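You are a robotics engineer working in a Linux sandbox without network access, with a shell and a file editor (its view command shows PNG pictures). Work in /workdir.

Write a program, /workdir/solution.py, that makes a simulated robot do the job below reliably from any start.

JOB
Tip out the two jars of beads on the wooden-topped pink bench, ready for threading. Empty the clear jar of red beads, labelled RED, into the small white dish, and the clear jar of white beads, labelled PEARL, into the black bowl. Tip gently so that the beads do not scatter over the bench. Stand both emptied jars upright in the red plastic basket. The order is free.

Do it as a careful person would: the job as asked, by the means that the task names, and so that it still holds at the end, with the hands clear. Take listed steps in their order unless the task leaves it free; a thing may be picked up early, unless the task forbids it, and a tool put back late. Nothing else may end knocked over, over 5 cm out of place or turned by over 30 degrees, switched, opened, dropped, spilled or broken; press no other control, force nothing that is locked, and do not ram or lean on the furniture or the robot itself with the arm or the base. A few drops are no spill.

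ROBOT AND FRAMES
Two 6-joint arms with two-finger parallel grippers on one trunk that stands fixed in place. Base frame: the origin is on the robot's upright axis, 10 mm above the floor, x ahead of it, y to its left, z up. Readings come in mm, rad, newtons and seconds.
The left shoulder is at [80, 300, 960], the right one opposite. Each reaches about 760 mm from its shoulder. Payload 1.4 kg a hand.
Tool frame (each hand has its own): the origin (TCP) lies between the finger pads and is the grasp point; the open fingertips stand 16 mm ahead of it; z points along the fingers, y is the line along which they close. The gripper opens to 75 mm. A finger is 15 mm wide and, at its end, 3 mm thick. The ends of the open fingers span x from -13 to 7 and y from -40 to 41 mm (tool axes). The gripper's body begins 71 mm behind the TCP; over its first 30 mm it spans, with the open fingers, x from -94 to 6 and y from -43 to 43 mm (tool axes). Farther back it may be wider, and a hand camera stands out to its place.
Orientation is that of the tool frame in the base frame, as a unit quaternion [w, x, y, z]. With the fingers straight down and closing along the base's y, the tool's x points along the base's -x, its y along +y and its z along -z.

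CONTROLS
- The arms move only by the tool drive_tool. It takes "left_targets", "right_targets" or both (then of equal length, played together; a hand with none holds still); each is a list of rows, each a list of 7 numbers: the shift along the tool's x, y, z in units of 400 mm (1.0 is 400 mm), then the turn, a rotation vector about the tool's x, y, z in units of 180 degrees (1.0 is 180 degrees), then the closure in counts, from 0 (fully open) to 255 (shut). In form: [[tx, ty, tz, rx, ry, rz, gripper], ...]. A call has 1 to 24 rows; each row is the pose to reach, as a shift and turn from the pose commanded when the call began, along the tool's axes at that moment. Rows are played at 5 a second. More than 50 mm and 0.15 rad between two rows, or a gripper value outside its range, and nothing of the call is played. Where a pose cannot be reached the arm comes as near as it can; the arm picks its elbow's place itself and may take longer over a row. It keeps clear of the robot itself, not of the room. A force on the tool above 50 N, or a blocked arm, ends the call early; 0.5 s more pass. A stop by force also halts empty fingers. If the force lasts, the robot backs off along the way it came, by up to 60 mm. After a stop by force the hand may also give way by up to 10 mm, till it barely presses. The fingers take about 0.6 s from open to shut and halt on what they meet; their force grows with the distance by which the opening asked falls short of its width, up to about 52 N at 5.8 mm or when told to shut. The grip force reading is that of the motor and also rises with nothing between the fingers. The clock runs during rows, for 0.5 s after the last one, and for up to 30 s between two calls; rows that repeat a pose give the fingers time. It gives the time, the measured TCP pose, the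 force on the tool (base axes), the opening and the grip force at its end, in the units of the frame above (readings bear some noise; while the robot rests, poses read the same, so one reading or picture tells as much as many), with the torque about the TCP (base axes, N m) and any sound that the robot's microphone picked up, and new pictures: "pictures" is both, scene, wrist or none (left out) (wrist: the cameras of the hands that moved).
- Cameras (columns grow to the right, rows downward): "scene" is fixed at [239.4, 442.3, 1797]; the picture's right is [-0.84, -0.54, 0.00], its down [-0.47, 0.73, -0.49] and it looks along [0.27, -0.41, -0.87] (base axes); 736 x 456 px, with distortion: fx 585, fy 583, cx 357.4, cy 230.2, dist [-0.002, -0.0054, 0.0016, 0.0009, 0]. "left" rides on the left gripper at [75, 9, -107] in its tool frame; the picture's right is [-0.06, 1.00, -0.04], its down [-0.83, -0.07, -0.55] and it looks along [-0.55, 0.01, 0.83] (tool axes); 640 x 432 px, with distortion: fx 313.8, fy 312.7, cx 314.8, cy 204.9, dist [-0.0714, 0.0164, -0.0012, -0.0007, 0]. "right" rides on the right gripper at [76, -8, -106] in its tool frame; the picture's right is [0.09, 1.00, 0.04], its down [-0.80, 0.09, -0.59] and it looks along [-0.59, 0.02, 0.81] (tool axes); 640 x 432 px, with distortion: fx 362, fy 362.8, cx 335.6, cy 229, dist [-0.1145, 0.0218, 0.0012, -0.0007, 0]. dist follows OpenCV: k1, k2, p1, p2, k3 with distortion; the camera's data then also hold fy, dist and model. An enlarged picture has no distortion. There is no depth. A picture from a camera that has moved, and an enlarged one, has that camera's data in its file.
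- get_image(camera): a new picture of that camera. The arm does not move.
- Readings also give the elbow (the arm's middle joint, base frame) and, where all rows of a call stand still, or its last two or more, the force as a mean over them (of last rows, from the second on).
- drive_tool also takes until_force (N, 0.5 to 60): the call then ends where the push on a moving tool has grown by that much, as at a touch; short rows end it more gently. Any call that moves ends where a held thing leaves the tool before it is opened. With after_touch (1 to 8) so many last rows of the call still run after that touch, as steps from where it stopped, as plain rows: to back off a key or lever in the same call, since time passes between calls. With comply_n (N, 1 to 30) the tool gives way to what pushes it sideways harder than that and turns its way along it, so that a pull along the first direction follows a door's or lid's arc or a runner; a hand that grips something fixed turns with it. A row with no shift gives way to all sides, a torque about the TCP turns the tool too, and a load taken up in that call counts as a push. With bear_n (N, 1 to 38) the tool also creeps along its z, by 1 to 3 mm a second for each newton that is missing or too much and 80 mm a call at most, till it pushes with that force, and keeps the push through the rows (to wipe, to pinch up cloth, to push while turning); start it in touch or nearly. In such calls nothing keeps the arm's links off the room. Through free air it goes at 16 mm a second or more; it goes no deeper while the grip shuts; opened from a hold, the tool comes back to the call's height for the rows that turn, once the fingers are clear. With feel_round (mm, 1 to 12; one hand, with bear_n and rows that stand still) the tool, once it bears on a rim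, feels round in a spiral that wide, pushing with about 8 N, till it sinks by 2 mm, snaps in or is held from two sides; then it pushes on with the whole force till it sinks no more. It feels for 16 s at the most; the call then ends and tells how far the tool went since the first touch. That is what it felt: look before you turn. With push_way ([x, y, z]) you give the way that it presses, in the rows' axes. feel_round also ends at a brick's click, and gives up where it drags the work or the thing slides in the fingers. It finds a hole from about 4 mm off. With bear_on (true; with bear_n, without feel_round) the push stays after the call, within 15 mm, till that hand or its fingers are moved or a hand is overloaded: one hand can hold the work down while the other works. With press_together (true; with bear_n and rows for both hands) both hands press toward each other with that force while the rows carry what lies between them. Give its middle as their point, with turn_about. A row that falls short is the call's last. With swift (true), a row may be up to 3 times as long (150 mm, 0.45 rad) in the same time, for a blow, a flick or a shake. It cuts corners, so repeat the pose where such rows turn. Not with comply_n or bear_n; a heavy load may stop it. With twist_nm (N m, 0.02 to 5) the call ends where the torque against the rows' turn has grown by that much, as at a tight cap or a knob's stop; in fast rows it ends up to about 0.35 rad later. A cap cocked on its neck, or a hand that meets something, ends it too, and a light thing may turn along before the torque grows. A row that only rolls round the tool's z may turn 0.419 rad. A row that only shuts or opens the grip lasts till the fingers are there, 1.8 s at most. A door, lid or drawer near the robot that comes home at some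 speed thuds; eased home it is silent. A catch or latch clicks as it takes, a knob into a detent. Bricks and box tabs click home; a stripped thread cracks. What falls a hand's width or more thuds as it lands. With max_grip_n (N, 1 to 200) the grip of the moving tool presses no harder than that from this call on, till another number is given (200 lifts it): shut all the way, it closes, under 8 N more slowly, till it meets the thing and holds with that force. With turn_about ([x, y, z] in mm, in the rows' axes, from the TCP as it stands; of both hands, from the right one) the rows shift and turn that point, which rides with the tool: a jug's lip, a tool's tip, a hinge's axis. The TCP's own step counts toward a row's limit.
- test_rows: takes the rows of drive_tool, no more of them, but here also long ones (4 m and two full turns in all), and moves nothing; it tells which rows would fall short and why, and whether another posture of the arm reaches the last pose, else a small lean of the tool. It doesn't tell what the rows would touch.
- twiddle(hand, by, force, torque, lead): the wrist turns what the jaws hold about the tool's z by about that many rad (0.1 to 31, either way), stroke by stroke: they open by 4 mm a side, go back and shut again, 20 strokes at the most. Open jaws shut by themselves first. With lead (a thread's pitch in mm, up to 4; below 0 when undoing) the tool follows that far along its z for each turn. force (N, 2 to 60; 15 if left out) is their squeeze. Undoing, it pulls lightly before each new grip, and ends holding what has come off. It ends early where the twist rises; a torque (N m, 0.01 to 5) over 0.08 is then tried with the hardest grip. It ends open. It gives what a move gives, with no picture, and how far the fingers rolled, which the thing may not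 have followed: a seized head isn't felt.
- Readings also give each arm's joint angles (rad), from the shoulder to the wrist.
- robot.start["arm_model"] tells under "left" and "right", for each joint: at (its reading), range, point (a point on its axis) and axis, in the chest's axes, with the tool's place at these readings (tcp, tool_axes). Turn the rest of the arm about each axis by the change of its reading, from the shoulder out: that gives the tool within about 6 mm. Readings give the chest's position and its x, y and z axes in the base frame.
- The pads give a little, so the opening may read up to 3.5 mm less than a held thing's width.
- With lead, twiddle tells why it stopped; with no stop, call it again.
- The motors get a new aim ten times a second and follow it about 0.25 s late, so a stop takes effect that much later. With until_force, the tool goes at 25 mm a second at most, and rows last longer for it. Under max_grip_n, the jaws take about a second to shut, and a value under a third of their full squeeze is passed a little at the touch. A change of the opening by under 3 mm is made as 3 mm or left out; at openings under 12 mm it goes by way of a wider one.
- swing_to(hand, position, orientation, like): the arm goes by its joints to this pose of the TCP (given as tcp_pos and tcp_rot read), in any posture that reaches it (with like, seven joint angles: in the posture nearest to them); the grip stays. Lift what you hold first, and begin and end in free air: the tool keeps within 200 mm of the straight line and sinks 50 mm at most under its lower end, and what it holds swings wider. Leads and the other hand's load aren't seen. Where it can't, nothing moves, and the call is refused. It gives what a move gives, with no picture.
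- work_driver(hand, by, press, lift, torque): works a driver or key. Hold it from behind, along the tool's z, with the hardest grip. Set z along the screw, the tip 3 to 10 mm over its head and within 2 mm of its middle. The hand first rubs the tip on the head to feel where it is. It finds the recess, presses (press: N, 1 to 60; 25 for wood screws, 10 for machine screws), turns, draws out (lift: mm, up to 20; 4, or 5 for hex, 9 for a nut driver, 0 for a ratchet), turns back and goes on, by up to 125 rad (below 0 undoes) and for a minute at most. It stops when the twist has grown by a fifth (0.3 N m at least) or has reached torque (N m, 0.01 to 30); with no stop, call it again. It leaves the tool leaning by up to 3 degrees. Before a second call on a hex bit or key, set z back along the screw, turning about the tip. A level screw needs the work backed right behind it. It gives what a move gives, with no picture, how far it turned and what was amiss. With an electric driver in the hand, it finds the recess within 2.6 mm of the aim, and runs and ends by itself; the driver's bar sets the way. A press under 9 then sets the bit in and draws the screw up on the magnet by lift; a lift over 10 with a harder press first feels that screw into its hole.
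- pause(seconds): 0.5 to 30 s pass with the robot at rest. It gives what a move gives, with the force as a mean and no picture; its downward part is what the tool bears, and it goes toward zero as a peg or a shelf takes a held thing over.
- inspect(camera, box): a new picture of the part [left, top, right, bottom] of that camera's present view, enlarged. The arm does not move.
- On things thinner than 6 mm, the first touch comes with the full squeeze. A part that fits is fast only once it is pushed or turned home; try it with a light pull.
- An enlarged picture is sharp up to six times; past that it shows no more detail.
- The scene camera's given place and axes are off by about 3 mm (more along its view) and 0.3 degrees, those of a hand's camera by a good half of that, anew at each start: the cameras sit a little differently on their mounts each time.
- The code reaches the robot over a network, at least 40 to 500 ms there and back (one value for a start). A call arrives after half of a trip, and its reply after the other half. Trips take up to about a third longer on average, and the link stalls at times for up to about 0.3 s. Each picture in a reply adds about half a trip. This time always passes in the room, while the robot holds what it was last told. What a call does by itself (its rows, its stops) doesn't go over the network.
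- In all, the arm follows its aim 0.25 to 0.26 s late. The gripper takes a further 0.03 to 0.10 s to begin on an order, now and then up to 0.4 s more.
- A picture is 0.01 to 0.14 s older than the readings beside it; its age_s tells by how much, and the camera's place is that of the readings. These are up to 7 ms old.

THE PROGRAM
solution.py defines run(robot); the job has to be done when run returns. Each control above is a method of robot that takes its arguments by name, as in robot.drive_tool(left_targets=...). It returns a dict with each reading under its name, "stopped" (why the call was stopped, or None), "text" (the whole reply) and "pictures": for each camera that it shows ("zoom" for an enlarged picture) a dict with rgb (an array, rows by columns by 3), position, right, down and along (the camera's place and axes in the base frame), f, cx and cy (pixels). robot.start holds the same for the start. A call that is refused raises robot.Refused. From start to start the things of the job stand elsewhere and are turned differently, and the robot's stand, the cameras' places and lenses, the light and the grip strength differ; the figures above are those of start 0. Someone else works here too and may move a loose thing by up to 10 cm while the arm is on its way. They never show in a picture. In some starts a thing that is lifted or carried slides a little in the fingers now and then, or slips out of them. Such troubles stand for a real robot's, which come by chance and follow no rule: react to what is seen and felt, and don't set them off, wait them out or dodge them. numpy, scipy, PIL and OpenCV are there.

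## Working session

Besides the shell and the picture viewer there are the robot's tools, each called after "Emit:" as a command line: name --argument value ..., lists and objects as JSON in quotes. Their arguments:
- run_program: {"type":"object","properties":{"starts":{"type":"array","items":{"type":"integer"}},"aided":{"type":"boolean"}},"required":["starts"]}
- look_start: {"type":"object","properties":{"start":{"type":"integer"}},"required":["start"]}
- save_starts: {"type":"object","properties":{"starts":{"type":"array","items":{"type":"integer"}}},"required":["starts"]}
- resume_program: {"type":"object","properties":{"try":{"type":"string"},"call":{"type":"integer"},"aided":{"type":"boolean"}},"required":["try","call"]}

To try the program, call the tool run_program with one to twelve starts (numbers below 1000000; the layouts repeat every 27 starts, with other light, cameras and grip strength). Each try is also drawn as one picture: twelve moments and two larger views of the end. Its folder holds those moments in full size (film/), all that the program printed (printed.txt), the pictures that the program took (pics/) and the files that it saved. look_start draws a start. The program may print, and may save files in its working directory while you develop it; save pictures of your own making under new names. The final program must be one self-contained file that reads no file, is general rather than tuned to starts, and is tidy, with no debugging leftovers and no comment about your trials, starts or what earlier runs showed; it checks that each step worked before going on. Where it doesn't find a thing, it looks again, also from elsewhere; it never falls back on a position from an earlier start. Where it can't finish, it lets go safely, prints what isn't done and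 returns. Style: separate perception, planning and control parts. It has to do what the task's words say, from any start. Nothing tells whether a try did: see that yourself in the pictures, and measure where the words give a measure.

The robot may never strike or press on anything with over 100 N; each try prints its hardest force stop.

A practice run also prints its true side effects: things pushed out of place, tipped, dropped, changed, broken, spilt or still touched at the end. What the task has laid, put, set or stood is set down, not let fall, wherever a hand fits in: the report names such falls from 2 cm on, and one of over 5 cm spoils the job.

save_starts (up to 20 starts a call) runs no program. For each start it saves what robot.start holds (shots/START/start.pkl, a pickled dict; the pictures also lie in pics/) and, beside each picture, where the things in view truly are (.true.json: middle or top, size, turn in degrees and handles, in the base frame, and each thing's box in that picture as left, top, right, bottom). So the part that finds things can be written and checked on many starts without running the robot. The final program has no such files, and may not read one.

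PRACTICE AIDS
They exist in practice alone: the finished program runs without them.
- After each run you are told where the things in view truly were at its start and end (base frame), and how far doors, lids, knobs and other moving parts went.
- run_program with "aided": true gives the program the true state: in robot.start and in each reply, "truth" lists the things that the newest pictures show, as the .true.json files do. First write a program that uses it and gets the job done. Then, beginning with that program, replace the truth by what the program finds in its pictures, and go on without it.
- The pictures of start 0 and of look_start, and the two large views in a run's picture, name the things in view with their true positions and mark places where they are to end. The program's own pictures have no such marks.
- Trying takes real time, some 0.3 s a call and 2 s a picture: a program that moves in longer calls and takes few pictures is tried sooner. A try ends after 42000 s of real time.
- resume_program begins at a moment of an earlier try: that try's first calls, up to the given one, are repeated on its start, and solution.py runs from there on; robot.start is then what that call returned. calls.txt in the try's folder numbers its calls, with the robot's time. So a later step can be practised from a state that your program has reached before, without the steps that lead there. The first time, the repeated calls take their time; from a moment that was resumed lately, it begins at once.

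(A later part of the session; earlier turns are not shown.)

```bash
cd /workdir && cat parts/b2_things.py parts/b3_fit.py
```

```text
# ---------------------------------------------------------- perception: things

class Thing:
    """A thing of the job. It stands on a level base, and its frame is at the middle of its foot."""

    HEADINGS = [0.0]

    def __init__(self, name, colour, base, size, size_spread):
        self.name, self.colour, self.base = name, colour, base
        self.place = Estimate(np.zeros(3), [30, 30, 0.2])  # x, y, heading
        self.size = Estimate(size, size_spread)

    @property
    def estimates(self):
        return [self.base, self.place, self.size]

    @property
    def foot(self):
        return np.r_[self.place.value[:2], self.base.value]

    @property
    def pose(self):
        return pose(rot(2, self.place.value[2]), self.foot)

    @property
    def height(self):
        return self.size.value[2]

    def silhouette(self, view):
        """The pixels of the view that the thing covers, and a little more."""
        rim = self.outline(np.array([1e3, 0, 0]))[0]
        pixels = view.project(apply(self.pose, np.r_[rim, rim * [1, 1, 0]]))
        mask = cv2.fillPoly(np.zeros_like(view.clear), [cv2.convexHull(np.int32(pixels.round()))], 1)
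        return cv2.dilate(mask, np.ones((7, 7)))

    def colour_match(self, views, poses):
        """For each pose, how far the thing's colour shows within it and not around it."""
        shares = []
        for probes in self.probes():
            points, hits, seen = apply(poses, probes), 0, 0
            for view in views:
                pixels = view.project(points)
                clear = sample(view.clear, pixels)
                hits += (sample(view.colours[self.colour], pixels) * clear).mean(-1)
                seen += clear.mean(-1)
            shares.append(hits / np.maximum(seen, 0.4 + 0.25 * len(views)))
        return shares[0] - 0.5 * shares[1]

    def edge_match(self, views, poses):
        """For each pose, how far the thing's outline runs along edges."""
        hits, seen = 0, 0
        for view in views:
            points, directions = self.outline(apply(inverse(poses), view.eye[None])[..., 0, :])
            pixels = view.project(apply(poses, points))
            x, y = np.moveaxis(unit(view.project(apply(poses, points + directions)) - pixels), -1, 0)
            clear = sample(view.clear, pixels)
            hits += ((sample(view.edges, pixels) * stack(x * x - y * y, 2 * x * y)).sum(-1) * clear).mean(-1)
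            seen += clear.mean(-1)
        return hits / np.maximum(seen, 0.4 + 0.25 * len(views))

    def match(self, views, poses):
        return self.edge_match(views, poses) * ramp(self.colour_match(views, poses), 0, 0.7)

    def best_of(self, views, places, jitter, favour=0.0):
        """Refine the likeliest of the places (x, y, z, heading); gives the best match and its place."""
        def poses():
            return pose(rot(2, places[:, 3]), places[:, :3])

        places = np.c_[places, np.zeros(len(places)) + favour]
        places = places[np.argsort(-self.colour_match(views, poses()))[:500]]
        random = np.random.default_rng(0)
        jitter = np.r_[jitter, 0]
        for copies, keep in ((3, 100), (6, 30), (10, 10), (15, 1)):
            places = np.repeat(places, copies, 0) + random.uniform(-1, 1, (copies * len(places), 5)) * jitter
            scores = self.match(views, poses()) + places[:, 4]
            places, jitter = places[np.argsort(-scores)[:keep]], 0.55 * jitter
        return scores.max(), places[0, :4]

    def search(self, views, middle, reach, others=(), rise=0.0):
        """The best match and its place around `middle`, apart from the other things."""
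        step = self.size.value[0] / 4
        offsets = np.arange(-reach, reach, step)
        places = grid(offsets, offsets, [0], self.HEADINGS).reshape(-1, 4)
        places = places[norm(places[:, :2]) <= reach] + np.r_[middle[:2], self.base.value, 0]
        for other in others:
            places = places[other.footprint(places[:, :3]) > 20]
        jitter = [step, step, rise, 0.4 * (len(self.HEADINGS) > 1)]
        return self.best_of(views, places, jitter, -norm(places[:, :2] - middle[:2]) / 5000)

    def put(self, place):
        self.place.value[:] = self.place.mean[:] = place[[0, 1, 3]]


class Round(Thing):
    """An open cylinder. Its size is its radius, the height of the bevel at its foot, and its height."""

    @property
    def radius(self):
        return self.size.value[0]

    def outline(self, eyes):
        """Points of the edges that show from the eyes, and the edges' directions, in the thing's frame."""
        radius, bevel, height = self.size.value
        half = np.arccos(np.minimum(radius / norm(eyes[..., None, :2]), 1))
        angles = bearing(eyes)[..., None] + np.r_[np.arange(32) * np.pi / 16, np.zeros(32)]
        angles = angles + half * np.r_[np.zeros(32), np.linspace(-0.9, 0.9, 12), np.repeat([-1, 1], 10)]
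        heights = np.r_[np.full(32, height), np.full(12, bevel), np.tile(np.linspace(bevel + 4, height - 4, 10), 2)]
        directions = np.where(np.arange(64)[:, None] < 44, level(angles + np.pi / 2), UP)
        inner = (heights == height) * ramp(np.cos(angles - bearing(eyes)[..., None]), 0.1, 0.5)  # the near rim
        return (radius - 2 * inner[..., None]) * level(angles) + heights[:, None] * UP, directions

    def probes(self):
        """Points within the thing and points around it."""
        within = np.r_[circle(0.7 * self.radius, 0.6 * self.height, 7), circle(0.2 * self.radius, 25, 3)]
        return within, circle(self.radius + 30, self.height / 2, 8)

    def footprint(self, points):
        """Horizontal distance from the thing's side, below zero within it."""
        return norm((points - self.foot)[..., :2]) - self.radius

    def distance(self, points):
        return corner_distance(self.footprint(points), points[..., 2] - self.foot[2] - self.height)

    def spheres(self, grasp):
        """Spheres (x, y, z, radius) that cover the thing, in the frame of a tool that holds it so."""
        centres = np.r_[circle(self.radius - 16, 14, 6), circle(self.radius - 16, self.height - 14, 6),
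                        [UP * self.height / 2]]
        return np.c_[apply(inverse(grasp), centres), [20] * 12 + [self.radius + 5]]


def side_grasp(pitch, height, short):
    """The tool's pose in the jar's frame: pitched down, at a height, and short of the jar's axis."""
    return pose(rot(1, np.pi / 2 + pitch), stack(-short, 0, height))


class HeldJar(Round):
    """A jar between the fingers of a tool, where it can slide and pivot."""

    def __init__(self, jar, tool, grasp):
        super().__init__(jar.name, jar.colour, jar.base, jar.size.value, np.zeros(3))
        self.tool = tool
        self.seat = Estimate([np.arcsin(-grasp[2, 2]), grasp[2, 3], -grasp[0, 3]], [0.1, 8, 8])

    @property
    def estimates(self):
        return [self.seat]

    @property
    def grasp(self):
        return side_grasp(*self.seat.value)

    @property
    def pose(self):
        return self.tool @ inverse(self.grasp)


class Basket(Thing):
    """An open box. Its size is half its width, half its length, and its height."""

    HEADINGS = np.arange(0, np.pi, 0.35)
    FLOOR = 4.0

    def outline(self, eyes):
        """Points of the rim and its directions, in the basket's frame."""
        turns = np.repeat(np.arange(4) * np.pi / 2, 16)
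        directions = level(turns + np.pi / 2)
        along = np.tile(np.linspace(-0.92, 0.92, 16), 4)[:, None]
        return (level(turns) + along * directions + UP) * self.size.value, directions

    def probes(self):
        rim = self.outline(None)[0][::5]
        return rim * [0.8, 0.85, 0.3], rim * [1.5, 1.35, 0.5]

    def footprint(self, points):
        local = np.abs((points - self.foot) @ self.pose[:3, :3]) - self.size.value
        return corner_distance(local[..., 0], local[..., 1])

    def distance(self, points):
        return corner_distance(np.abs(self.footprint(points) + 3) - 3, points[..., 2] - self.foot[2] - self.height)


# --------------------------------------------------------- perception: fitting

class Fit:
    """Robust least squares over some estimates, from what the pictures show."""

    def __init__(self, estimates):
        self.estimates = list(dict.fromkeys(estimates))
        ends = np.cumsum([len(estimate.value) for estimate in self.estimates])
        self.columns = {e: np.arange(end - len(e.value), end) for e, end in zip(self.estimates, ends)}
        self.count = ends[-1]
        self.view_slopes = {}

    def slope(self, function, estimates):
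        """The change of the function's value with each fitted number, in units of its spread."""
        here = function()
        slope = np.zeros(here.shape + (self.count,))
        for estimate in estimates:
            for k, column in enumerate(self.columns.get(estimate, ())):
                estimate.value[k] += 1e-3 * estimate.spread[k]
                slope[..., column] = 1e3 * (function() - here)
                estimate.value[k] -= 1e-3 * estimate.spread[k]
        return slope

    def through_view(self, view, rays, by_ray, by_eye):
        """Slopes of misfits, given their change with the view's rays and with its eye."""
        by_pose = np.concatenate([by_ray[:, :, None] * rays[:, None], by_eye[:, :, None]], 2)
        return by_pose.reshape(-1, 12) @ self.view_slopes[view]

    def run(self, evidence, tolerances):
        """One step for each tolerance (px), beyond which a misfit counts less and less."""
        views = {view for item in evidence for view in item.views}
        for tolerance in tolerances:
            self.view_slopes = {view: self.slope(view.locate, view.estimates)[:3].reshape(12, -1) for view in views}
            matrix = np.eye(self.count)
            pull = np.concatenate([(e.mean - e.value) / np.maximum(e.spread, 1e-9) for e in self.estimates])
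            for item in evidence:
                misfits, slopes, weights = item.misfits(self, tolerance)
                weights = weights / (tolerance ** 2 + misfits ** 2) / (1 + (misfits / 4 / tolerance) ** 2)
                matrix += slopes.T * weights @ slopes
                pull -= slopes.T * weights @ misfits
            step = np.linalg.solve(matrix, pull)
            for estimate, columns in self.columns.items():
                estimate.value += estimate.spread * step[columns]
            for view in views:
                view.pose = view.locate()


class Pairing:
    """Spots that two views both show: their rays have to meet."""

    def __init__(self, views, rays):
        self.views, self.rays = views, rays

    @classmethod
    def among(cls, views):
        sift, spots, pairings = cv2.SIFT_create(1500, contrastThreshold=0.015, enable_precise_upscale=True), {}, []
        for view in views:
            points, traits = sift.detectAndCompute(cv2.cvtColor(view.rgb, cv2.COLOR_RGB2GRAY), np.uint8(view.clear))
            if len(points) > 10:
                spots[view] = view.rays(cv2.KeyPoint_convert(points)), np.sqrt(traits / traits.sum(1, keepdims=True))
        for first, second in combinations(spots, 2):
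            unlike = 1.0001 - spots[first][1] @ spots[second][1].T
            match = unlike.argmin(1)
            best, next_best = np.partition(unlike, 1, axis=1)[:, :2].T
            sure = (best < 0.56 * next_best) & (unlike.argmin(0)[match] == np.arange(len(match)))
            if sure.any():
                pairings.append(cls((first, second), (spots[first][0][sure], spots[second][0][match[sure]])))
        return pairings

    def misfits(self, fit, tolerance):
        first, second = self.views
        a, b = (rays @ view.pose[:3, :3].T for view, rays in zip(self.views, self.rays))
        span = norm(second.eye - first.eye)
        line = (second.eye - first.eye) / span
        by_a, by_b, normals = np.cross(b, line), np.cross(line, a), np.cross(a, b)
        skew = normals @ line
        by_line = (normals - skew[:, None] * line) / span
        slopes = (fit.through_view(first, self.rays[0], by_a, -by_line)
                  + fit.through_view(second, self.rays[1], by_b, by_line))
        scale = min(first.focus[0], second.focus[0]) / np.hypot(norm(by_a), norm(by_b))
        return skew * scale, slopes * scale[:, None], min(1, (40 / len(a)) ** 0.5)


class Sighting:
    """A thing in a view: its outline has to lie on edges of the picture."""

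    def __init__(self, view, thing):
        self.view, self.views, self.thing = view, [view], thing

    def _outline(self):
        frame = self.thing.pose
        points, directions = self.thing.outline((self.view.eye - frame[:3, 3]) @ frame[:3, :3])
        return np.array([apply(frame, points), directions @ frame[:3, :3].T])

    def _edges(self, reach):
        """For each point of the outline the likeliest edge within the reach (px), its offset and its clarity."""
        view = self.view
        points, directions = self._outline()
        pixels = view.project(points)
        along = unit(view.project(points + directions) - pixels)
        across = along[:, ::-1] * [1, -1]
        offsets = np.arange(-reach - 1, reach + 1.1, 0.25)
        strips = pixels[:, None] + across[:, None] * offsets[:, None]
        profiles = 1 + np.mean([sample(view.smooth, strips + shift * along[:, None]) for shift in (-1.5, 0, 1.5)], 0)
        strengths = norm((profiles[:, 8:] - profiles[:, :-8]) / profiles.mean(1, keepdims=True) @ TO_TINT * CONTRAST)
        strengths = ndimage.gaussian_filter1d(strengths, 1.5, axis=1)
        strengths, offsets = strengths[:, 1:-1] * (np.diff(np.sign(np.diff(strengths))) < 0), offsets[5:-5]
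        best = (np.sqrt(strengths) * np.exp(-(offsets / reach) ** 2)).argmax(1)
        clarity = ramp(strengths[np.arange(len(best)), best], 0.03, 0.12)
        shown = sample(view.clear, pixels) > 0.99
        return pixels + across * offsets[best, None], offsets[best], clarity * shown, shown

    def misfits(self, fit, tolerance):
        view = self.view
        points, directions = self._outline()
        pixels, _, clarity, _ = self._edges(1.5 + 2.5 * tolerance)
        rays = view.rays(pixels)
        normals = view.focus[0] * unit(np.cross(points - view.eye, directions))
        by_eye = normals / norm(points - view.eye)[:, None]
        slopes = fit.through_view(view, rays, normals, by_eye)
        slopes -= fit.slope(lambda: (self._outline()[0] * by_eye).sum(1), self.thing.estimates)
        return (rays @ view.pose[:3, :3].T * normals).sum(1), slopes, 0.3 * clarity
```

```bash
cd /workdir && cat parts/b5_survey.py parts/c1_world.py
```

```text
class Survey:
    """What is known of the bench and the things on it."""

    def __init__(self):
        self.top = Estimate([850.0], [15])  # the height of a workbench, until it is measured
        self.bowl = Round("black bowl", "black", self.top, [49, 5, 55], [2, 2, 1.5])
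        self.dish = Round("white dish", "white", self.top, [44.5, 5, 41], [2, 2, 1.5])
        self.basket = Basket("red basket", "red", self.top, [85, 130, 60], [6, 9, 3])
        self.jars = [Round("jar", "milky", self.top, [35, 1, 100], [0.7, 0.7, 1.5]) for _ in range(2)]
        self.things = [self.bowl, self.dish, self.basket, *self.jars]
        self.views = []
        self.bench = None

    @property
    def middle(self):
        return np.mean([thing.foot for thing in self.things], 0)

    def glance(self, view):
        """Place the things roughly from the scene camera alone, to know where to look."""
        self.views.append(view)
        self.bowl.put(self.bowl.search([view], np.array([300.0, 0]), 900, rise=15)[1])
        for count, thing in enumerate(self.things[1:], 1):
            thing.put(thing.search([view], self.bowl.foot, 520, self.things[:count])[1])

    def measure(self):
        """Calibrate the cameras and the arms against all views, and find the things in them."""
        cameras = [estimate for view in self.views for estimate in view.estimates]
        evidence = Pairing.among(self.views)
        Fit(cameras).run(evidence, [30, 20, 12, 8, 5, 3, 2, 1.5, 1, 0.7, 0.5])
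        middle = self.middle
        for count, thing in enumerate(self.things):
            match, place = thing.search(self.views, middle, 500, self.things[:count], rise=3 if count else 25)
            say(thing.name, round(match, 2), place)  #dbg
            if match < 0.25:
                raise StepFailed(f"no {thing.name} was found")
            thing.put(place)
            if count == 0:
                self.top.value[:] = place[2]
            evidence += [Sighting(view, thing) for view in self.views]
            if thing is self.dish:
                Fit(cameras + [self.top, self.bowl.place, self.dish.place]).run(evidence, [5, 4, 3, 2, 1.5, 1])
        Fit(self.basket.estimates[1:]).run([Sighting(view, self.basket) for view in self.views], [6, 5, 4, 3, 2])
        shapes = [estimate for thing in self.things for estimate in thing.estimates]
        Fit(cameras + shapes).run(evidence, [2, 1.5, 1, 0.7, 0.5, 0.5])
        self.bench = Bench(self.views, self.things)
        self.jars.sort(key=self._redness, reverse=True)
        self.jars[0].name, self.jars[1].name = "RED jar", "PEARL jar"
        say([(t.name, t.foot, t.size.value) for t in self.things], [self._redness(j) for j in self.jars])  #dbg

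    def _redness(self, jar):
        beads = jar.foot + np.r_[circle(24, 12, 12), circle(24, 25, 12)]
        tints = [sample(view.tint, view.project(beads))[:, 0] for view in self.views
                 if sample(view.clear, view.project(beads)).min() > 0.99]
        return np.median(np.percentile(tints, 70, axis=1))

    def recheck(self, views, things):
        """Find those of the things anew that no longer stand where they stood; gives them."""
        moved = []
        for thing in things:
            stood = np.r_[thing.foot, thing.place.value[2]]
            staying, _ = thing.best_of(views, np.tile(stood, (10, 1)), [4, 4, 0, 0.01])
            say('  recheck', thing.name, round(staying, 2))  #dbg
            if staying < 0.45:
                match, place = thing.search(views, stood, 125, [other for other in things if other is not thing])
                say('     else', round(match, 2), place - stood)  #dbg
                if match > max(0.35, staying + 0.2):
                    thing.put(place)
                    Fit([thing.place]).run([Sighting(view, thing) for view in views], [3, 2, 1, 1])
                    moved.append(thing)
        return moved

# ------------------------------------------------------------------ planning

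REST = np.array([0.0, -0.9, 2.0, 1.2, 0.0, 0.0])  # folded over the trunk, out of the scene camera's way
NOTHING = np.zeros((0, 4))


def corner_distance(first, second):
    """Signed distance from the region in which both signed distances are negative."""
    return np.hypot(np.maximum(first, 0), np.maximum(second, 0)) + np.minimum(np.maximum(first, second), 0)


def segment_distance(points, start, end):
    """Horizontal distance from the line segment between two points."""
    offset, line = (points - start)[..., :2], (end - start)[..., :2]
    share = np.clip((offset * line).sum(-1) / np.maximum(norm(line), 1e-6) ** 2, 0, 1)
    return norm(offset - share[..., None] * line)


def deck_distance(points):
    """Horizontal distance from the deck on which the arms stand."""
    return corner_distance(np.abs(points[..., 0] - 68) - 137, np.abs(points[..., 1]) - 445)


class Room:
    """Distances from what the job leaves alone: columns of given heights, and the robot's trunk."""

    STEP = 6.0
    LOW, HIGH = np.array([-300.0, -1150, 820]), np.array([1000.0, 1150, 1500])
    CELLS = grid(np.arange(LOW[0], HIGH[0], STEP), np.arange(LOW[1], HIGH[1], STEP))

    def __init__(self, tops, ceilings):
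        heights = np.arange(self.LOW[2], self.HIGH[2], self.STEP)
        tops = np.where(deck_distance(self.CELLS) < 0, 922, tops)
        mast = norm(self.CELLS - [-25, 0])
        tops = np.where(mast < 35, np.inf, tops)
        ceilings = np.where(mast < 150, 1380, ceilings)
        free = (heights > tops[..., None]) & (heights < ceilings[..., None])
        self.field = np.float32((ndimage.distance_transform_edt(free) - 0.5) * self.STEP)

    @classmethod
    def unseen(cls, models):
        """Before the survey, only the air above the trunk and high up near the shoulders counts as free."""
        near = np.min([norm(cls.CELLS - model.base[:2]) for model in models], 0) < 520
        return cls(np.where(deck_distance(cls.CELLS) < 80, 922, np.where(near, 1055, np.inf)), np.inf)

    @classmethod
    def surveyed(cls, models, bench, things):
        """The bench as mapped. Away from the work, where thin things could go unseen, it counts as built up."""
        cells = bench.cells
        corners = [thing.foot for thing in things] + [model.origin for model in models]
        between = np.min([segment_distance(cells, *pair) for pair in combinations(corners, 2)], 0) < 110
        beside = np.min([thing.footprint(cells) for thing in things], 0) < 250
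        on_bench, from_wall = bench.inset(cells) > 0, bench.back.depth(cells)
        mapped = between | (beside & ~(on_bench & (from_wall < 260))) | (deck_distance(cells) < 80)
        tops = bench.height + np.where(mapped, bench.clutter, bench.TALLEST)
        return cls(np.where(from_wall < 5, np.inf, tops), np.where(from_wall < 175, bench.height + 270, np.inf))

    def distance(self, points):
        index = np.clip(((points - self.LOW) / self.STEP + 0.5).astype(np.int32), 0, np.array(self.field.shape) - 1)
        return self.field[index[..., 0], index[..., 1], index[..., 2]]


class Space:
    """The clearance of one arm, with what it carries, from a list of obstacles."""

    def __init__(self, model, obstacles, carried=NOTHING):
        self.model, self.obstacles, self.carried = model, obstacles, carried

    def _resting_arm_distance(self, points):
        sideways = np.abs(points[..., 1] + self.model.base[1]) - 70
        return corner_distance(corner_distance(points[..., 0] - 260, sideways), points[..., 2] - 1350)

    def distance(self, points):
        distance = self._resting_arm_distance(points)
        for obstacle in self.obstacles:
            distance = np.minimum(distance, obstacle.distance(points))
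        return distance

    def clearance(self, postures):
        flat = np.reshape(postures, (-1, 6))
        result = np.empty(len(flat))
        riding = len(self.model.hand_spheres) + len(self.carried)
        for first in range(0, len(flat), 500):
            part = flat[first:first + 500]
            centres, radii = self.model.spheres(part, self.carried)
            gaps = self.distance(centres) - radii
            own = self.model.upper_arm_distance(part, centres[:, :riding]) - radii[:riding]
            result[first:first + 500] = np.minimum(gaps.min(1), own.min(1))
        return result.reshape(np.shape(postures)[:-1])


class Router:
    """Finds a path between two postures by growing a random tree from each."""

    REACH = np.array([500.0, 450, 400, 240, 170, 130])  # about how far a joint's turn moves the hand

    def __init__(self, space, start, goal, upright=None):
        """`upright` is a direction in the tool frame that has to keep pointing up."""
        self.space, self.model, self.upright = space, space.model, upright
        self.ends = np.array([start, goal])
        self.end_clearance = space.clearance(self.ends)
        self.least_leeway = min(0.04, self.model.leeway(self.ends).min() - 1e-6)
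        self.most_tilt = max(30 * DEG, self._tilt(self.ends).max() + 2 * DEG)
        self.margin = 0.0
        self.random = np.random.default_rng(0)

    def _tilt(self, postures):
        if self.upright is None:
            return np.zeros(len(postures))
        return np.arccos(np.clip(self.model.nominal(postures)[:, 2, :3] @ self.upright, -1, 1))

    def _valid(self, postures):
        away = norm((postures[:, None] - self.ends) * self.REACH)
        needed = np.minimum(self.margin, (self.end_clearance - 4 + 0.15 * away).min(1))
        return ((self.space.clearance(postures) >= needed) & (self._tilt(postures) <= self.most_tilt)
                & (self.model.leeway(postures) >= self.least_leeway))

    def _advance(self, start, aim):
        """The last valid posture on the way to the aim, and whether it is the aim."""
        line = np.linspace(start, aim, int(norm((aim - start) * self.REACH) / 10) + 2)
        valid = self._valid(line)
        return (aim, True) if valid.all() else (line[max(int(0.8 * valid.argmin()) - 1, 0)], False)

    def _waypoints(self, count):
        """Random valid postures: the ends' tool poses, raised, turned and moved about."""
        tools = self.model.forward(self.ends)
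        end = self.random.integers(0, 2, count)
        spread = self.random.uniform(0, 1, (count, 1))
        share = self.random.uniform(0, 1, (count, 1)) * spread
        places = (1 - share) * tools[end, :3, 3] + share * tools[1 - end, :3, 3]
        places += spread * self.random.normal([0, 0, 100], [130, 130, 100], (count, 3))
        turns = rot(2, spread[:, 0] * self.random.normal(0, 1, count))
        postures = self.model.solve(pose(turns @ tools[end, :3, :3], places))
        postures = np.clip(postures + spread * self.random.normal(0, 0.12, (count, 6)),
                           self.model.low + 0.12, self.model.high - 0.12)
        return postures[self._valid(postures)]

    def _connect(self):
        if self._advance(*self.ends)[1]:
            return list(self.ends)
        trees = [[[end]] for end in self.ends]  # each node is the whole branch that leads to it

        def grow(tree, aim):
            branch = tree[norm((np.array([node[-1] for node in tree]) - aim) * self.REACH).argmin()]
            reached, arrived = self._advance(branch[-1], aim)
            tree.append(branch + [reached])
            return arrived

        for turn, aim in enumerate(self._waypoints(3000)[:500]):
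            grow(trees[turn % 2], aim)
            if grow(trees[1 - turn % 2], trees[turn % 2][-1][-1]):
                return trees[0][-1] + trees[1][-1][::-1][1:]
        return None

    def _shorten(self, path):
        path = [posture for a, b in zip(path, path[1:]) for posture in np.linspace(a, b, 5)[:-1]] + [path[-1]]
        for _ in range(40):
            first, last = np.sort(self.random.integers(0, len(path), 2))
            if last > first + 1 and self._advance(path[first], path[last])[1]:
                path = path[:first + 1] + path[last:]

    def path(self):
        for self.margin in (40.0, 28.0, 18.0, 10.0):
            path = self._connect()
            if path is not None:
                say('route', self.margin, self.end_clearance.round(), len(path))  #dbg
                return self._shorten(path)
        raise StepFailed(f"the {self.model.hand} arm has no free path")


def plan_lookouts(space, camera, middle, count, seed=0):
    """Unlike postures from which the hand's camera sees the bench around `middle`."""
    model = space.model
    random = np.random.default_rng(seed)
    postures = random.uniform([-1, -0.9, 0.7, -0.5, -1.1, -1.8], [1, 0.8, 2.5, 1.4, 1.1, 1.8], (40000, 6))
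    postures[:, 0] += bearing(middle - model.origin)
    cameras = model.forward(postures) @ model.mount
    facing = (unit(middle - cameras[:, :3, 3]) * cameras[:, :3, 2]).sum(1) > 0.8
    postures, cameras = postures[facing], cameras[facing]
    spots = middle + np.r_[circle(90, 0, 6), circle(170, 60, 10), circle(250, 0, 14)]
    seen = sample(camera.clear, camera.project_local(apply(inverse(cameras), spots))).mean(1)
    rays = cameras[:, :3, 3] - middle
    worth = seen + 0.6 * unit(rays)[:, 2] - norm(rays) / 2500
    worth[(space.clearance(postures) < 30) | (model.leeway(postures) < 0.1)] = -np.inf
    traits = np.c_[cameras[:, :3, 3] / 150, postures[:, 3:] * [1, 1.5, 0.7]]
    novelty = np.full(len(postures), 2.5)
    chosen = []
    for _ in range(count):
        chosen.append((worth + 0.25 * novelty).argmax())
        novelty = np.minimum(novelty, norm(traits - traits[chosen[-1]]))
    return sorted(postures[chosen], key=lambda posture: posture[5])
```

```bash
cd /workdir && cat parts/c2_plan.py parts/d_control.py
```

```text
def pour_poses(jar, vessel, heading, spin, tilts):
    """Poses of a jar that tips toward the heading, its lip just above the vessel and short of its middle."""
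    axes = rot(2, heading) @ rot(1, tilts)
    height = vessel.height + 12 + jar.height * np.maximum(np.cos(tilts), 0)
    lip = vessel.foot - 0.33 * vessel.radius * level(heading) + height[..., None] * UP
    return pose(axes @ rot(2, spin), lip - axes @ [jar.radius, 0, jar.height])


@dataclass
class Step:
    """What one hand is to do next with a jar, and the risk of all that is then left to do with it."""
    action: str         # pick, pour, set down or stow
    hand: str
    risk: float
    grasp: np.ndarray
    target: np.ndarray  # the jar's pose; for a pour, its heading and spin


class Planner:
    """Weighs the ways to get one jar emptied and into the basket, with regrasps on the bench if need be."""

    # Pitch, height and shortfall: firm grasps, and fingertip pinches that draw a far jar nearer.
    GRASPS = side_grasp(*np.array([*product(np.r_[15:41:5] * DEG, (66, 76, 86), [0]),
                                   *product(np.r_[12:22:3] * DEG, [88], (10, 17, 23, 29))]).T)
    # Shifts of the tool in the jar's frame: where the open hand comes from, and where it lifts the jar to.
    BENCH_MOVES = np.array([[-55.0, 0, 15], [-15, 0, 25]])
    BASKET_MOVES = np.array([[-45.0, 0, 45], [-5, 0, 80]])
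    TILTS = np.arange(45, 126, 10) * DEG
    REGRASP_RISK = 0.15

    def __init__(self, models, room, survey, jar, vessel):
        """`vessel` is None for a jar that is empty already."""
        self.models, self.room, self.survey, self.jar, self.vessel = models, room, survey, jar, vessel
        self.others = [thing for thing in survey.things if thing is not jar]

    @staticmethod
    def is_pinch(grasps):
        return grasps[..., 0, 3] < -9

    def _risk(self, model, tools):
        """The risk of paths of tool poses, from their least clearance and least leeway."""
        postures = model.solve(tools)
        leeway = model.leeway(postures).min(-1)
        usable = leeway > 0.03
        clearance = Space(model, [self.room, *self.others]).clearance(postures[usable]).min(-1)
        risk = np.full(leeway.shape, np.inf)
        risk[usable] = np.exp((4 - clearance) / 7) + 0.2 * np.exp(-leeway[usable] / 0.07)
        return risk

    def _stances(self, model, grasps, feet, moves):
        """Risks and jar poses for taking or leaving the jar: by foot, heading and grasp."""
        headings = bearing(feet - model.origin)[:, None] + np.arange(-72, 73, 12) * DEG
        jars = pose(rot(2, headings), feet[:, None])
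        paths = shifted(grasps[:, None], np.r_[[np.zeros(3)], moves / 2, moves])
        askew = 0.02 * np.linspace(-1, 1, headings.shape[1])[:, None] ** 2
        return self._risk(model, jars[:, :, None, None] @ paths) + askew, jars

    def _pours(self, model, grasps):
        """Risks of the pours, by pour and grasp, and their headings and spins."""
        pours = grid(np.arange(0, 360, 12), np.arange(-36, 37, 18)).reshape(-1, 2) * DEG
        jars = pour_poses(self.jar, self.vessel, pours[:, :1], pours[:, 1:], self.TILTS)
        spheres = self.jar.spheres(np.eye(4))
        beside = Space(model, [self.room] + [thing for thing in self.others if thing is not self.vessel])
        clearance = (beside.distance(apply(jars, spheres[:, :3])) - spheres[:, 3]).min((1, 2))
        risk = self._risk(model, jars[:, None] @ grasps[:, None])
        risk += (np.exp(-clearance / 7) + 0.03 * pours[:, 1] ** 2)[:, None]
        return risk + np.where(self.is_pinch(grasps), np.inf, ramp(grasps[:, 2, 3], 70, 100) * 0.08), pours

    def _stows(self, model, grasps):
        """Like _stances, for spots in the basket that lie over the bench and leave room for the other jar."""
        basket = self.survey.basket
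        room = basket.size.value[:2] - self.jar.radius - 20
        spots = grid(np.linspace(-1, 1, 3) * room[0], np.linspace(-1, 1, 9) * room[1], [basket.FLOOR])
        feet = apply(basket.pose, spots.reshape(-1, 3))
        risk, jars = self._stances(model, grasps, feet, self.BASKET_MOVES)
        risk[self.survey.bench.inset(feet) < 20] = np.inf
        other, = (jar for jar in self.survey.jars if jar is not self.jar)
        if basket.footprint(other.foot) < 0:
            crowding = np.exp((self.jar.radius + 4 - other.footprint(feet)) / 7)
        else:
            in_way = segment_distance(feet[:, None, None], jars[..., :3, 3], (jars @ [-170, 0, 0, 1])[..., :3]) < 110
            crowding = np.where(in_way, 1, risk.min(2)).min((1, 2))
        return risk + crowding[:, None, None] + 0.3 * self.is_pinch(grasps), jars

    def _gap(self, feet):
        """The free room around a jar standing at these feet."""
        bench = self.survey.bench
        bare = (bench.clutter < 6) & (bench.inset(bench.cells) > 0) & (bench.back.depth(bench.cells) > 0)
        spaces = np.float32(ndimage.distance_transform_edt(bare) * Room.STEP)
        gaps = [sample(spaces, (feet - Room.LOW)[..., 1::-1] / Room.STEP)]
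        return np.min(gaps + [thing.footprint(feet) for thing in self.others], 0) - self.jar.radius

    def _free_spots(self):
        offsets = np.arange(-9, 10) * 45.0
        feet = self.jar.foot + grid(offsets, offsets, [0]).reshape(-1, 3)
        return feet[(self._gap(feet) > 15) & (self.room.distance(feet + 60 * UP) > 45)]

    def _best(self, feet, hand, held):
        """The best next step, if the jar may stand at these feet between grasps; the first is its own."""
        grasps = self.GRASPS if hand is None else np.r_[self.GRASPS, [held]]
        pinch = self.is_pinch(grasps)
        stances, stands = map(np.array, zip(*(self._stances(m, grasps, feet, self.BENCH_MOVES) for m in self.models)))
        stows, spots = map(np.array, zip(*(self._stows(model, grasps) for model in self.models)))
        drawn = (norm(feet - feet[0]) < 150) & (self._gap(np.linspace(feet[0], feet, 6)[1:]).min(0) > 8)
        taking = stances.min(2) + np.where(pinch, (grasps[:, 0, 3] / 40) ** 4, 0)  # by arm, foot and grasp
        taking[:, 1:, pinch] = np.inf
        leaving = stances.min(2) + self.REGRASP_RISK + np.where(pinch & ~drawn[:, None], np.inf, 0)
        leaving += norm(feet - feet[0])[:, None] / 10000

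        def with_regrasps(direct):
            holding = direct
            for _ in range(3):
                detours = leaving + (taking + holding[:, None]).min((0, 2))[:, None]
                holding = np.minimum(direct, detours.min(1))
            return holding, detours

        direct = stows.min((1, 2))
        if self.vessel:
            pours, ways = map(np.array, zip(*(self._pours(model, grasps) for model in self.models)))
            direct = pours.min(1) + with_regrasps(direct)[0]
        holding, detours = with_regrasps(direct)
        if hand is None:
            total = taking[:, 0] + holding
            arm, grasp = np.unravel_index(total.argmin(), total.shape)
            self.why = taking[arm, 0, grasp]  #dbg
            return Step("pick", self.models[arm].hand, total.min(), grasps[grasp],
                        stands[arm, 0, stances[arm, 0, :, grasp].argmin()])
        arm = [model.hand for model in self.models].index(hand)
        if holding[arm, -1] < direct[arm, -1]:
            foot = detours[arm, :, -1].argmin()
            action, target = "set down", stands[arm, foot, stances[arm, foot, :, -1].argmin()]
        elif self.vessel:
            action, target = "pour", ways[arm, pours[arm, :, -1].argmin()]
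        else:
            action, target = "stow", spots[arm].reshape(-1, 4, 4)[stows[arm, ..., -1].argmin()]
        return Step(action, hand, holding[arm, -1], held, target)

    def next_step(self, hand=None, held=None):
        """The best next step for a jar that stands on the bench, or that a hand holds with this grasp."""
        step = self._best(self.jar.foot[None], hand, held)
        if step.risk > self.REGRASP_RISK:
            step = self._best(np.r_[[self.jar.foot], self._free_spots()], hand, held)
        return step

# ------------------------------------------------------------------- control

class Arm:
    """Drives one arm along paths of postures, making up for its friction and its give."""

    STIFFNESS = np.array([80.0, 80, 80, 40, 20, 20])  # N m per rad
    SWING_PLAY = 0.15 * DEG                           # of the first joint, to each side

    def __init__(self, robot, hand):
        self.robot, self.hand = robot, hand
        self.model = ArmModel(robot.start, hand)
        self.reply = robot.start
        self.command = self.model.tool_reading(robot.start)
        self.closure = 0
        self.load = 0.0
        self.drag = np.zeros(6)  # -1 to 1: the way in which each joint last pushed against its friction
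        self.trim = np.zeros(6)
        self.swing = self.angles[0]

    @property
    def angles(self):
        return self.model.motor_angles(self.reply[f"{self.hand}_joint angles"])

    @property
    def link_angles(self):
        """The motor angles with the play of the first joint taken up."""
        return np.r_[self.swing, self.angles[1:]]

    @property
    def posture(self):
        return self.link_angles + self.model.misreading(self.angles, self.load)

    @property
    def tool(self):
        return self.model.forward(self.posture)

    @property
    def opening(self):
        return self.reply[f"{self.hand}_opening"]

    def _take(self, reply):
        self.reply = reply
        self.swing = np.clip(self.swing, self.angles[0] - self.SWING_PLAY, self.angles[0] + self.SWING_PLAY)

    def _play(self, commands, **options):
        steps = inverse(self.command) @ commands
        rows = np.c_[steps[:, :3, 3] / 400, to_rotvec(steps[:, :3, :3]) / np.pi, np.full(len(steps), self.closure)]
        self._take(self.robot.drive_tool(**{f"{self.hand}_targets": rows.tolist()}, **options))
        self.command = commands[-1]
        if self.reply["stopped"] or "out of reach" in self.reply["text"]:
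            reason = self.reply["stopped"] or "a pose was out of reach"
            say('STOP', self.reply["text"])  #dbg
            self._regain_command()
            raise StepFailed(f"the {self.hand} arm stopped: {reason}")

    def _regain_command(self):
        """After an interrupted call, make the commanded pose a known one again."""
        self.command = self.model.tool_reading(self.reply)
        self.drag, self.trim = np.zeros(6), np.zeros(6)
        try:
            self._take(self.robot.swing_to(hand=self.hand, position=self.reply[f"{self.hand}_tcp_pos"],
                                           orientation=self.reply[f"{self.hand}_tcp_rot"]))
        except self.robot.Refused:
            pass

    def _commands(self, angles):
        """Tool poses to command so that the motors come to these angles."""
        own, loaded = self.model.weight_torque(angles), self.model.weight_torque(angles, self.load)
        friction = ([4, 2, 2, 6, 7, 5] + np.abs(loaded) * [0, 1.2, 1.2, 0, 0, 0]) / 1000
        drags = []
        for step in np.diff(np.r_[[self.angles], angles], axis=0):
            self.drag = np.clip(self.drag + step / 0.005, -1, 1)
            drags.append(self.drag)
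        aims = angles + friction * drags - (loaded - own) / self.STIFFNESS + self.trim
        return self.model.nominal(np.clip(aims, self.model.low + 0.01, self.model.high - 0.01))

    def _learn(self, wanted):
        """Trim the commands by the part of the joints' lag that shows at the tool."""
        jacobian = self.model.jacobian(wanted) * np.c_[[1, 1, 1, 200, 200, 200]]
        effect = jacobian.T @ jacobian
        lag = np.linalg.solve(effect + 40 ** 2 * np.eye(6), effect @ (wanted - self.angles))
        self.trim = np.clip(0.95 * self.trim + 0.5 * lag, -0.03, 0.03)

    def _run(self, postures, learn):
        angles = postures - self.model.misreading(postures, self.load)
        angles[:, 0] += np.clip(np.diff(np.r_[self.swing, angles[:, 0]]) * 20, -self.SWING_PLAY, self.SWING_PLAY)
        self._play(self._commands(angles))
        if learn:
            self._learn(angles[-1])
        self.reply['want'] = (postures[-1], self.posture, self.trim, self.drag, self.load)  #dbg

    def follow(self, path, pace=25.0, learn=True):
        """Move through the postures, by about `pace` mm a row, easing in and out."""
        path = np.r_[[self.posture], np.reshape(path, (-1, 6))]
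        path = np.concatenate([np.linspace(a, b, 12) for a, b in zip(path, path[1:])])
        tools = self.model.nominal(path)
        moves = inverse(tools[:-1]) @ tools[1:]
        way = np.r_[0, np.cumsum(np.maximum(norm(moves[:, :3, 3]), 300 * norm(to_rotvec(moves[:, :3, :3]))))]
        count = int(way[-1] / pace) + 2
        strides = np.r_[0.5, np.ones(count - 2), 0.5]
        stations = np.cumsum(strides) * way[-1] / strides.sum()
        rows = stack(*(np.interp(stations, way, joint) for joint in path.T))
        for part in np.array_split(rows, -(-count // 20)):
            self._run(part, learn)

    def move_straight(self, tool, pace=12.0, learn=True):
        path = self.model.solve(straight(self.tool, tool))[1:]
        if self.model.leeway(path[-1]) < -0.1:
            raise StepFailed(f"the {self.hand} hand cannot reach its aim")
        self.follow(path, pace, learn)

    def settle(self, tool, tolerance=3.0, tries=3):
        """Nudge the tool until it rests within the tolerance of the pose."""
        for _ in range(tries):
            if norm(self.tool[:3, 3] - tool[:3, 3]) <= tolerance:
                break
            self.move_straight(tool)

    def grip(self, newtons):
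        self.closure = 255
        self._play(np.array([self.command] * 7), max_grip_n=newtons)

    def release(self):
        self.closure = 0
        self._play(np.array([self.command] * 4))

    def look(self):
        picture = self.robot.get_image(camera=self.hand)["pictures"][self.hand]
        return HandView(picture, self.model, self.angles, self.link_angles, self.load)
```

```bash
cd /workdir && cat parts/e_job.py
```

```text
# ----------------------------------------------------------------------- job

class Outdated(StepFailed):
    """Things are no longer as they were when the step was planned."""


class Job:
    """Surveys the bench, then takes each jar through its steps."""

    def __init__(self, robot):
        self.robot = robot
        self.arms = {hand: Arm(robot, hand) for hand in HANDS}
        self.models = [arm.model for arm in self.arms.values()]
        self.scene_error = Estimate(np.zeros(6), [0.3 * DEG] * 3 + [3, 3, 5])
        self.survey = Survey()
        self.room = Room.unseen(self.models)
        self.arm = None                 # the arm that is out of its rest
        self.held = self.grasp = None   # the jar in its hand, and the tool's pose in that jar's frame
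        self.workers = []               # the models of the arms near enough to the work
        self.vessels = {}               # for each jar still to be stowed, where its beads are still to go

    # Looking

    @property
    def standing(self):
        return [thing for thing in self.survey.things if thing is not self.held]

    def _without_arms(self, view, arms):
        for arm in arms:
            centres, radii = arm.model.spheres(arm.posture, NOTHING)
            view.hide(centres, radii + 6)
        return view

    def scene_view(self):
        picture = self.robot.get_image(camera="scene")["pictures"]["scene"]
        picture['state'] = [a.posture for a in self.arms.values()], self.scene_error.value.copy()  #dbg
        return self._without_arms(SceneView(picture, self.scene_error), self.arms.values())

    def hand_view(self):
        return self._without_arms(self.arm.look(), [arm for arm in self.arms.values() if arm is not self.arm])

    def look_around(self):
        """Check that the things still stand where they stood, and the jar sits as it sat; gives the hand's view."""
        views = [self.scene_view(), self.hand_view()]
        snap(self, views)  #dbg
        moved = self.survey.recheck(views, self.standing)
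        if moved:
            self.room = Room.surveyed(self.models, self.survey.bench, self.survey.things)
            raise Outdated(f"the {moved[0].name} has been moved")
        return views[1]

    def survey_bench(self):
        for arm in self.arms.values():
            self.rise(arm)
        self.survey.glance(self.scene_view())
        self.workers = [model for model in self.models if norm((self.survey.middle - model.origin)[:2]) < 800]
        for seed in range(3):
            for model in self.workers:
                self.use(model.hand)
                lookouts = plan_lookouts(Space(model, [self.room]), self.hand_view(), self.survey.middle,
                                         13 - 3 * len(self.workers), seed)
                for posture in lookouts:
                    self.arm.follow(self.route(posture), 33)
                    self.survey.views.append(self.hand_view())
            try:
                self.survey.measure()
                break
            except StepFailed:
                if seed == 2:
                    raise
        self.room = Room.surveyed(self.models, self.survey.bench, self.survey.things)
        self.vessels = dict(zip(self.survey.jars, (self.survey.dish, self.survey.bowl)))

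    # Moving

    def rise(self, arm):
        """Lift a hand straight up from where it starts, and fold the arm."""
        start = arm.tool
        outward = rot(2, bearing(start[:3, 3] - arm.model.origin))
        half = pose(outward @ rot(1, 172 * DEG), np.r_[start[:2, 3], 990])
        high = pose(outward @ rot(1, 140 * DEG), np.r_[start[:2, 3], 1110])
        path = arm.model.solve(np.r_[straight(start, half), straight(half, high)])
        arm.follow(np.r_[path, Router(Space(arm.model, [self.room]), path[-1], REST).path()], 33)

    def use(self, hand):
        """Make this hand, or none, the one at work; the other one goes to its rest."""
        if self.arm and self.arm.hand != hand:
            self.arm.follow(self.route(REST), 33)
        self.arm = self.arms.get(hand)

    def route(self, goal):
        obstacles = [self.room] + (self.standing if self.survey.bench else [])
        space = Space(self.arm.model, obstacles, self.held.spheres(self.grasp) if self.held else NOTHING)
        return Router(space, self.arm.posture, goal, self.grasp[2, :3] if self.held else None).path()

    def travel(self, tool):
        """Bring the tool to a pose, with a look around before the last stretch."""
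        path = self.route(self.arm.model.solve(tool))
        path = np.concatenate([np.linspace(a, b, 20) for a, b in zip(path, path[1:])])
        far = np.flatnonzero(norm(self.arm.model.forward(path)[:, :3, 3] - tool[:3, 3]) > 110)
        if len(far):
            self.arm.follow(path[:far[-1] + 1])
            self.look_around()
            path = path[far[-1]:]
        self.arm.follow(path, 15)
        self.arm.settle(tool)

    # Steps

    def pick(self, jar, step):
        arm = self.arm
        away, lift = Planner.BENCH_MOVES
        self.travel(step.target @ shifted(step.grasp, away))
        for share in (0.55, 0):
            view = self.look_around() if share else self.hand_view()
            before = jar.foot  #dbg
            Fit([jar.place]).run([Sighting(view, jar)], [6, 4, 3, 2, 1, 1])
            knuckle = (arm.tool @ [0, 0, -arm.model.tool[2], 1])[:3]
            stand = pose(rot(2, bearing(jar.foot - knuckle)), jar.foot)
            say('  servo', jar.foot - before, 'in tool', apply(inverse(arm.tool), jar.foot[None] + step.grasp[2, 3] * UP))  #dbg
            arm.move_straight(stand @ shifted(step.grasp, share * away), 6)
        arm.settle(stand @ step.grasp)
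        snap(self, [self.hand_view()])  #dbg
        say('  at', (inverse(stand) @ arm.tool)[:3, 3], step.grasp[:3, 3])  #dbg
        arm.grip(25 if Planner.is_pinch(step.grasp) else 200)
        say('  grip', arm.opening)  #dbg
        if not -12 < arm.opening - 2 * jar.radius < 4:
            arm.release()
            arm.move_straight(stand @ shifted(step.grasp, away), 8)
            raise StepFailed(f"the fingers missed the {jar.name}")
        seat = inverse(stand) @ arm.tool
        self.held, self.grasp = jar, side_grasp(np.arcsin(-seat[2, 2]), seat[2, 3], -seat[0, 3])
        arm.load = 2.3 if self.vessels[jar] else 0.4
        arm.move_straight(stand @ shifted(self.grasp, lift), 6)
        snap(self, [self.hand_view()])  #dbg

    def pour(self, jar, step):
        arm, vessel = self.arm, self.vessels[jar]
        tools = pour_poses(jar, vessel, *step.target, Planner.TILTS) @ self.grasp
        path = arm.model.solve(tools)
        self.travel(tools[0])
        self.look_around()
        arm.follow(path[:4], 12)
        arm.settle(tools[3])
        self.look_around()
        arm.follow(path[3:], 5)
        arm.load = 0.4
        self.robot.pause(seconds=1)
        snap(self, [self.scene_view(), self.hand_view()])  #dbg
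        arm.follow(path[::-1], 15)
        snap(self, [self.scene_view(), self.hand_view()])  #dbg
        self.vessels[jar] = None

    def put_down(self, jar, step):
        arm = self.arm
        away, lift = Planner.BASKET_MOVES if step.action == "stow" else Planner.BENCH_MOVES
        above = step.target @ shifted(self.grasp, lift)
        if Planner.is_pinch(self.grasp) and step.action != "stow":
            arm.move_straight(above, 6)
        else:
            self.travel(above)
            self.look_around()
        arm.move_straight(step.target @ shifted(self.grasp, 10 * UP), 8)
        arm.load = 0.0
        arm.move_straight(step.target @ shifted(self.grasp, -4 * UP), 3, learn=False)
        say('  down', (inverse(step.target) @ arm.tool - self.grasp)[:3, 3])  #dbg
        snap(self, [self.hand_view()])  #dbg
        stand = arm.tool @ inverse(self.grasp)
        arm.release()
        self.held = None
        jar.put(np.r_[stand[:3, 3], 0])
        jar.base = Estimate(step.target[2:3, 3], [0])
        arm.move_straight(shifted(arm.tool, rot(2, bearing(arm.tool[:3, 2])) @ away), 6)
        self.look_around()
        if step.action == "stow":
            del self.vessels[jar]

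    def plan(self, jar):
        planner = Planner(self.workers, self.room, self.survey, jar, self.vessels[jar])
        return planner.next_step(self.arm.hand, self.grasp) if self.held else planner.next_step()

    def work(self):
        self.survey_bench()
        actions = {"pick": self.pick, "pour": self.pour, "set down": self.put_down, "stow": self.put_down}
        for _ in range(14):
            if not self.vessels:
                break
            steps = {jar: self.plan(jar) for jar in ([self.held] if self.held else self.vessels)}
            jar = min(steps, key=lambda jar: steps[jar].risk)
            say('STEP', len(REC.log), jar.name, describe(steps[jar], self.arms[steps[jar].hand].model))  #dbg
            try:
                self.use(steps[jar].hand)
                actions[steps[jar].action](jar, steps[jar])
            except StepFailed as failure:
                say('FAILED', failure)  #dbg
        self.use(None)


def run(robot):
    Job(robot).work()
```

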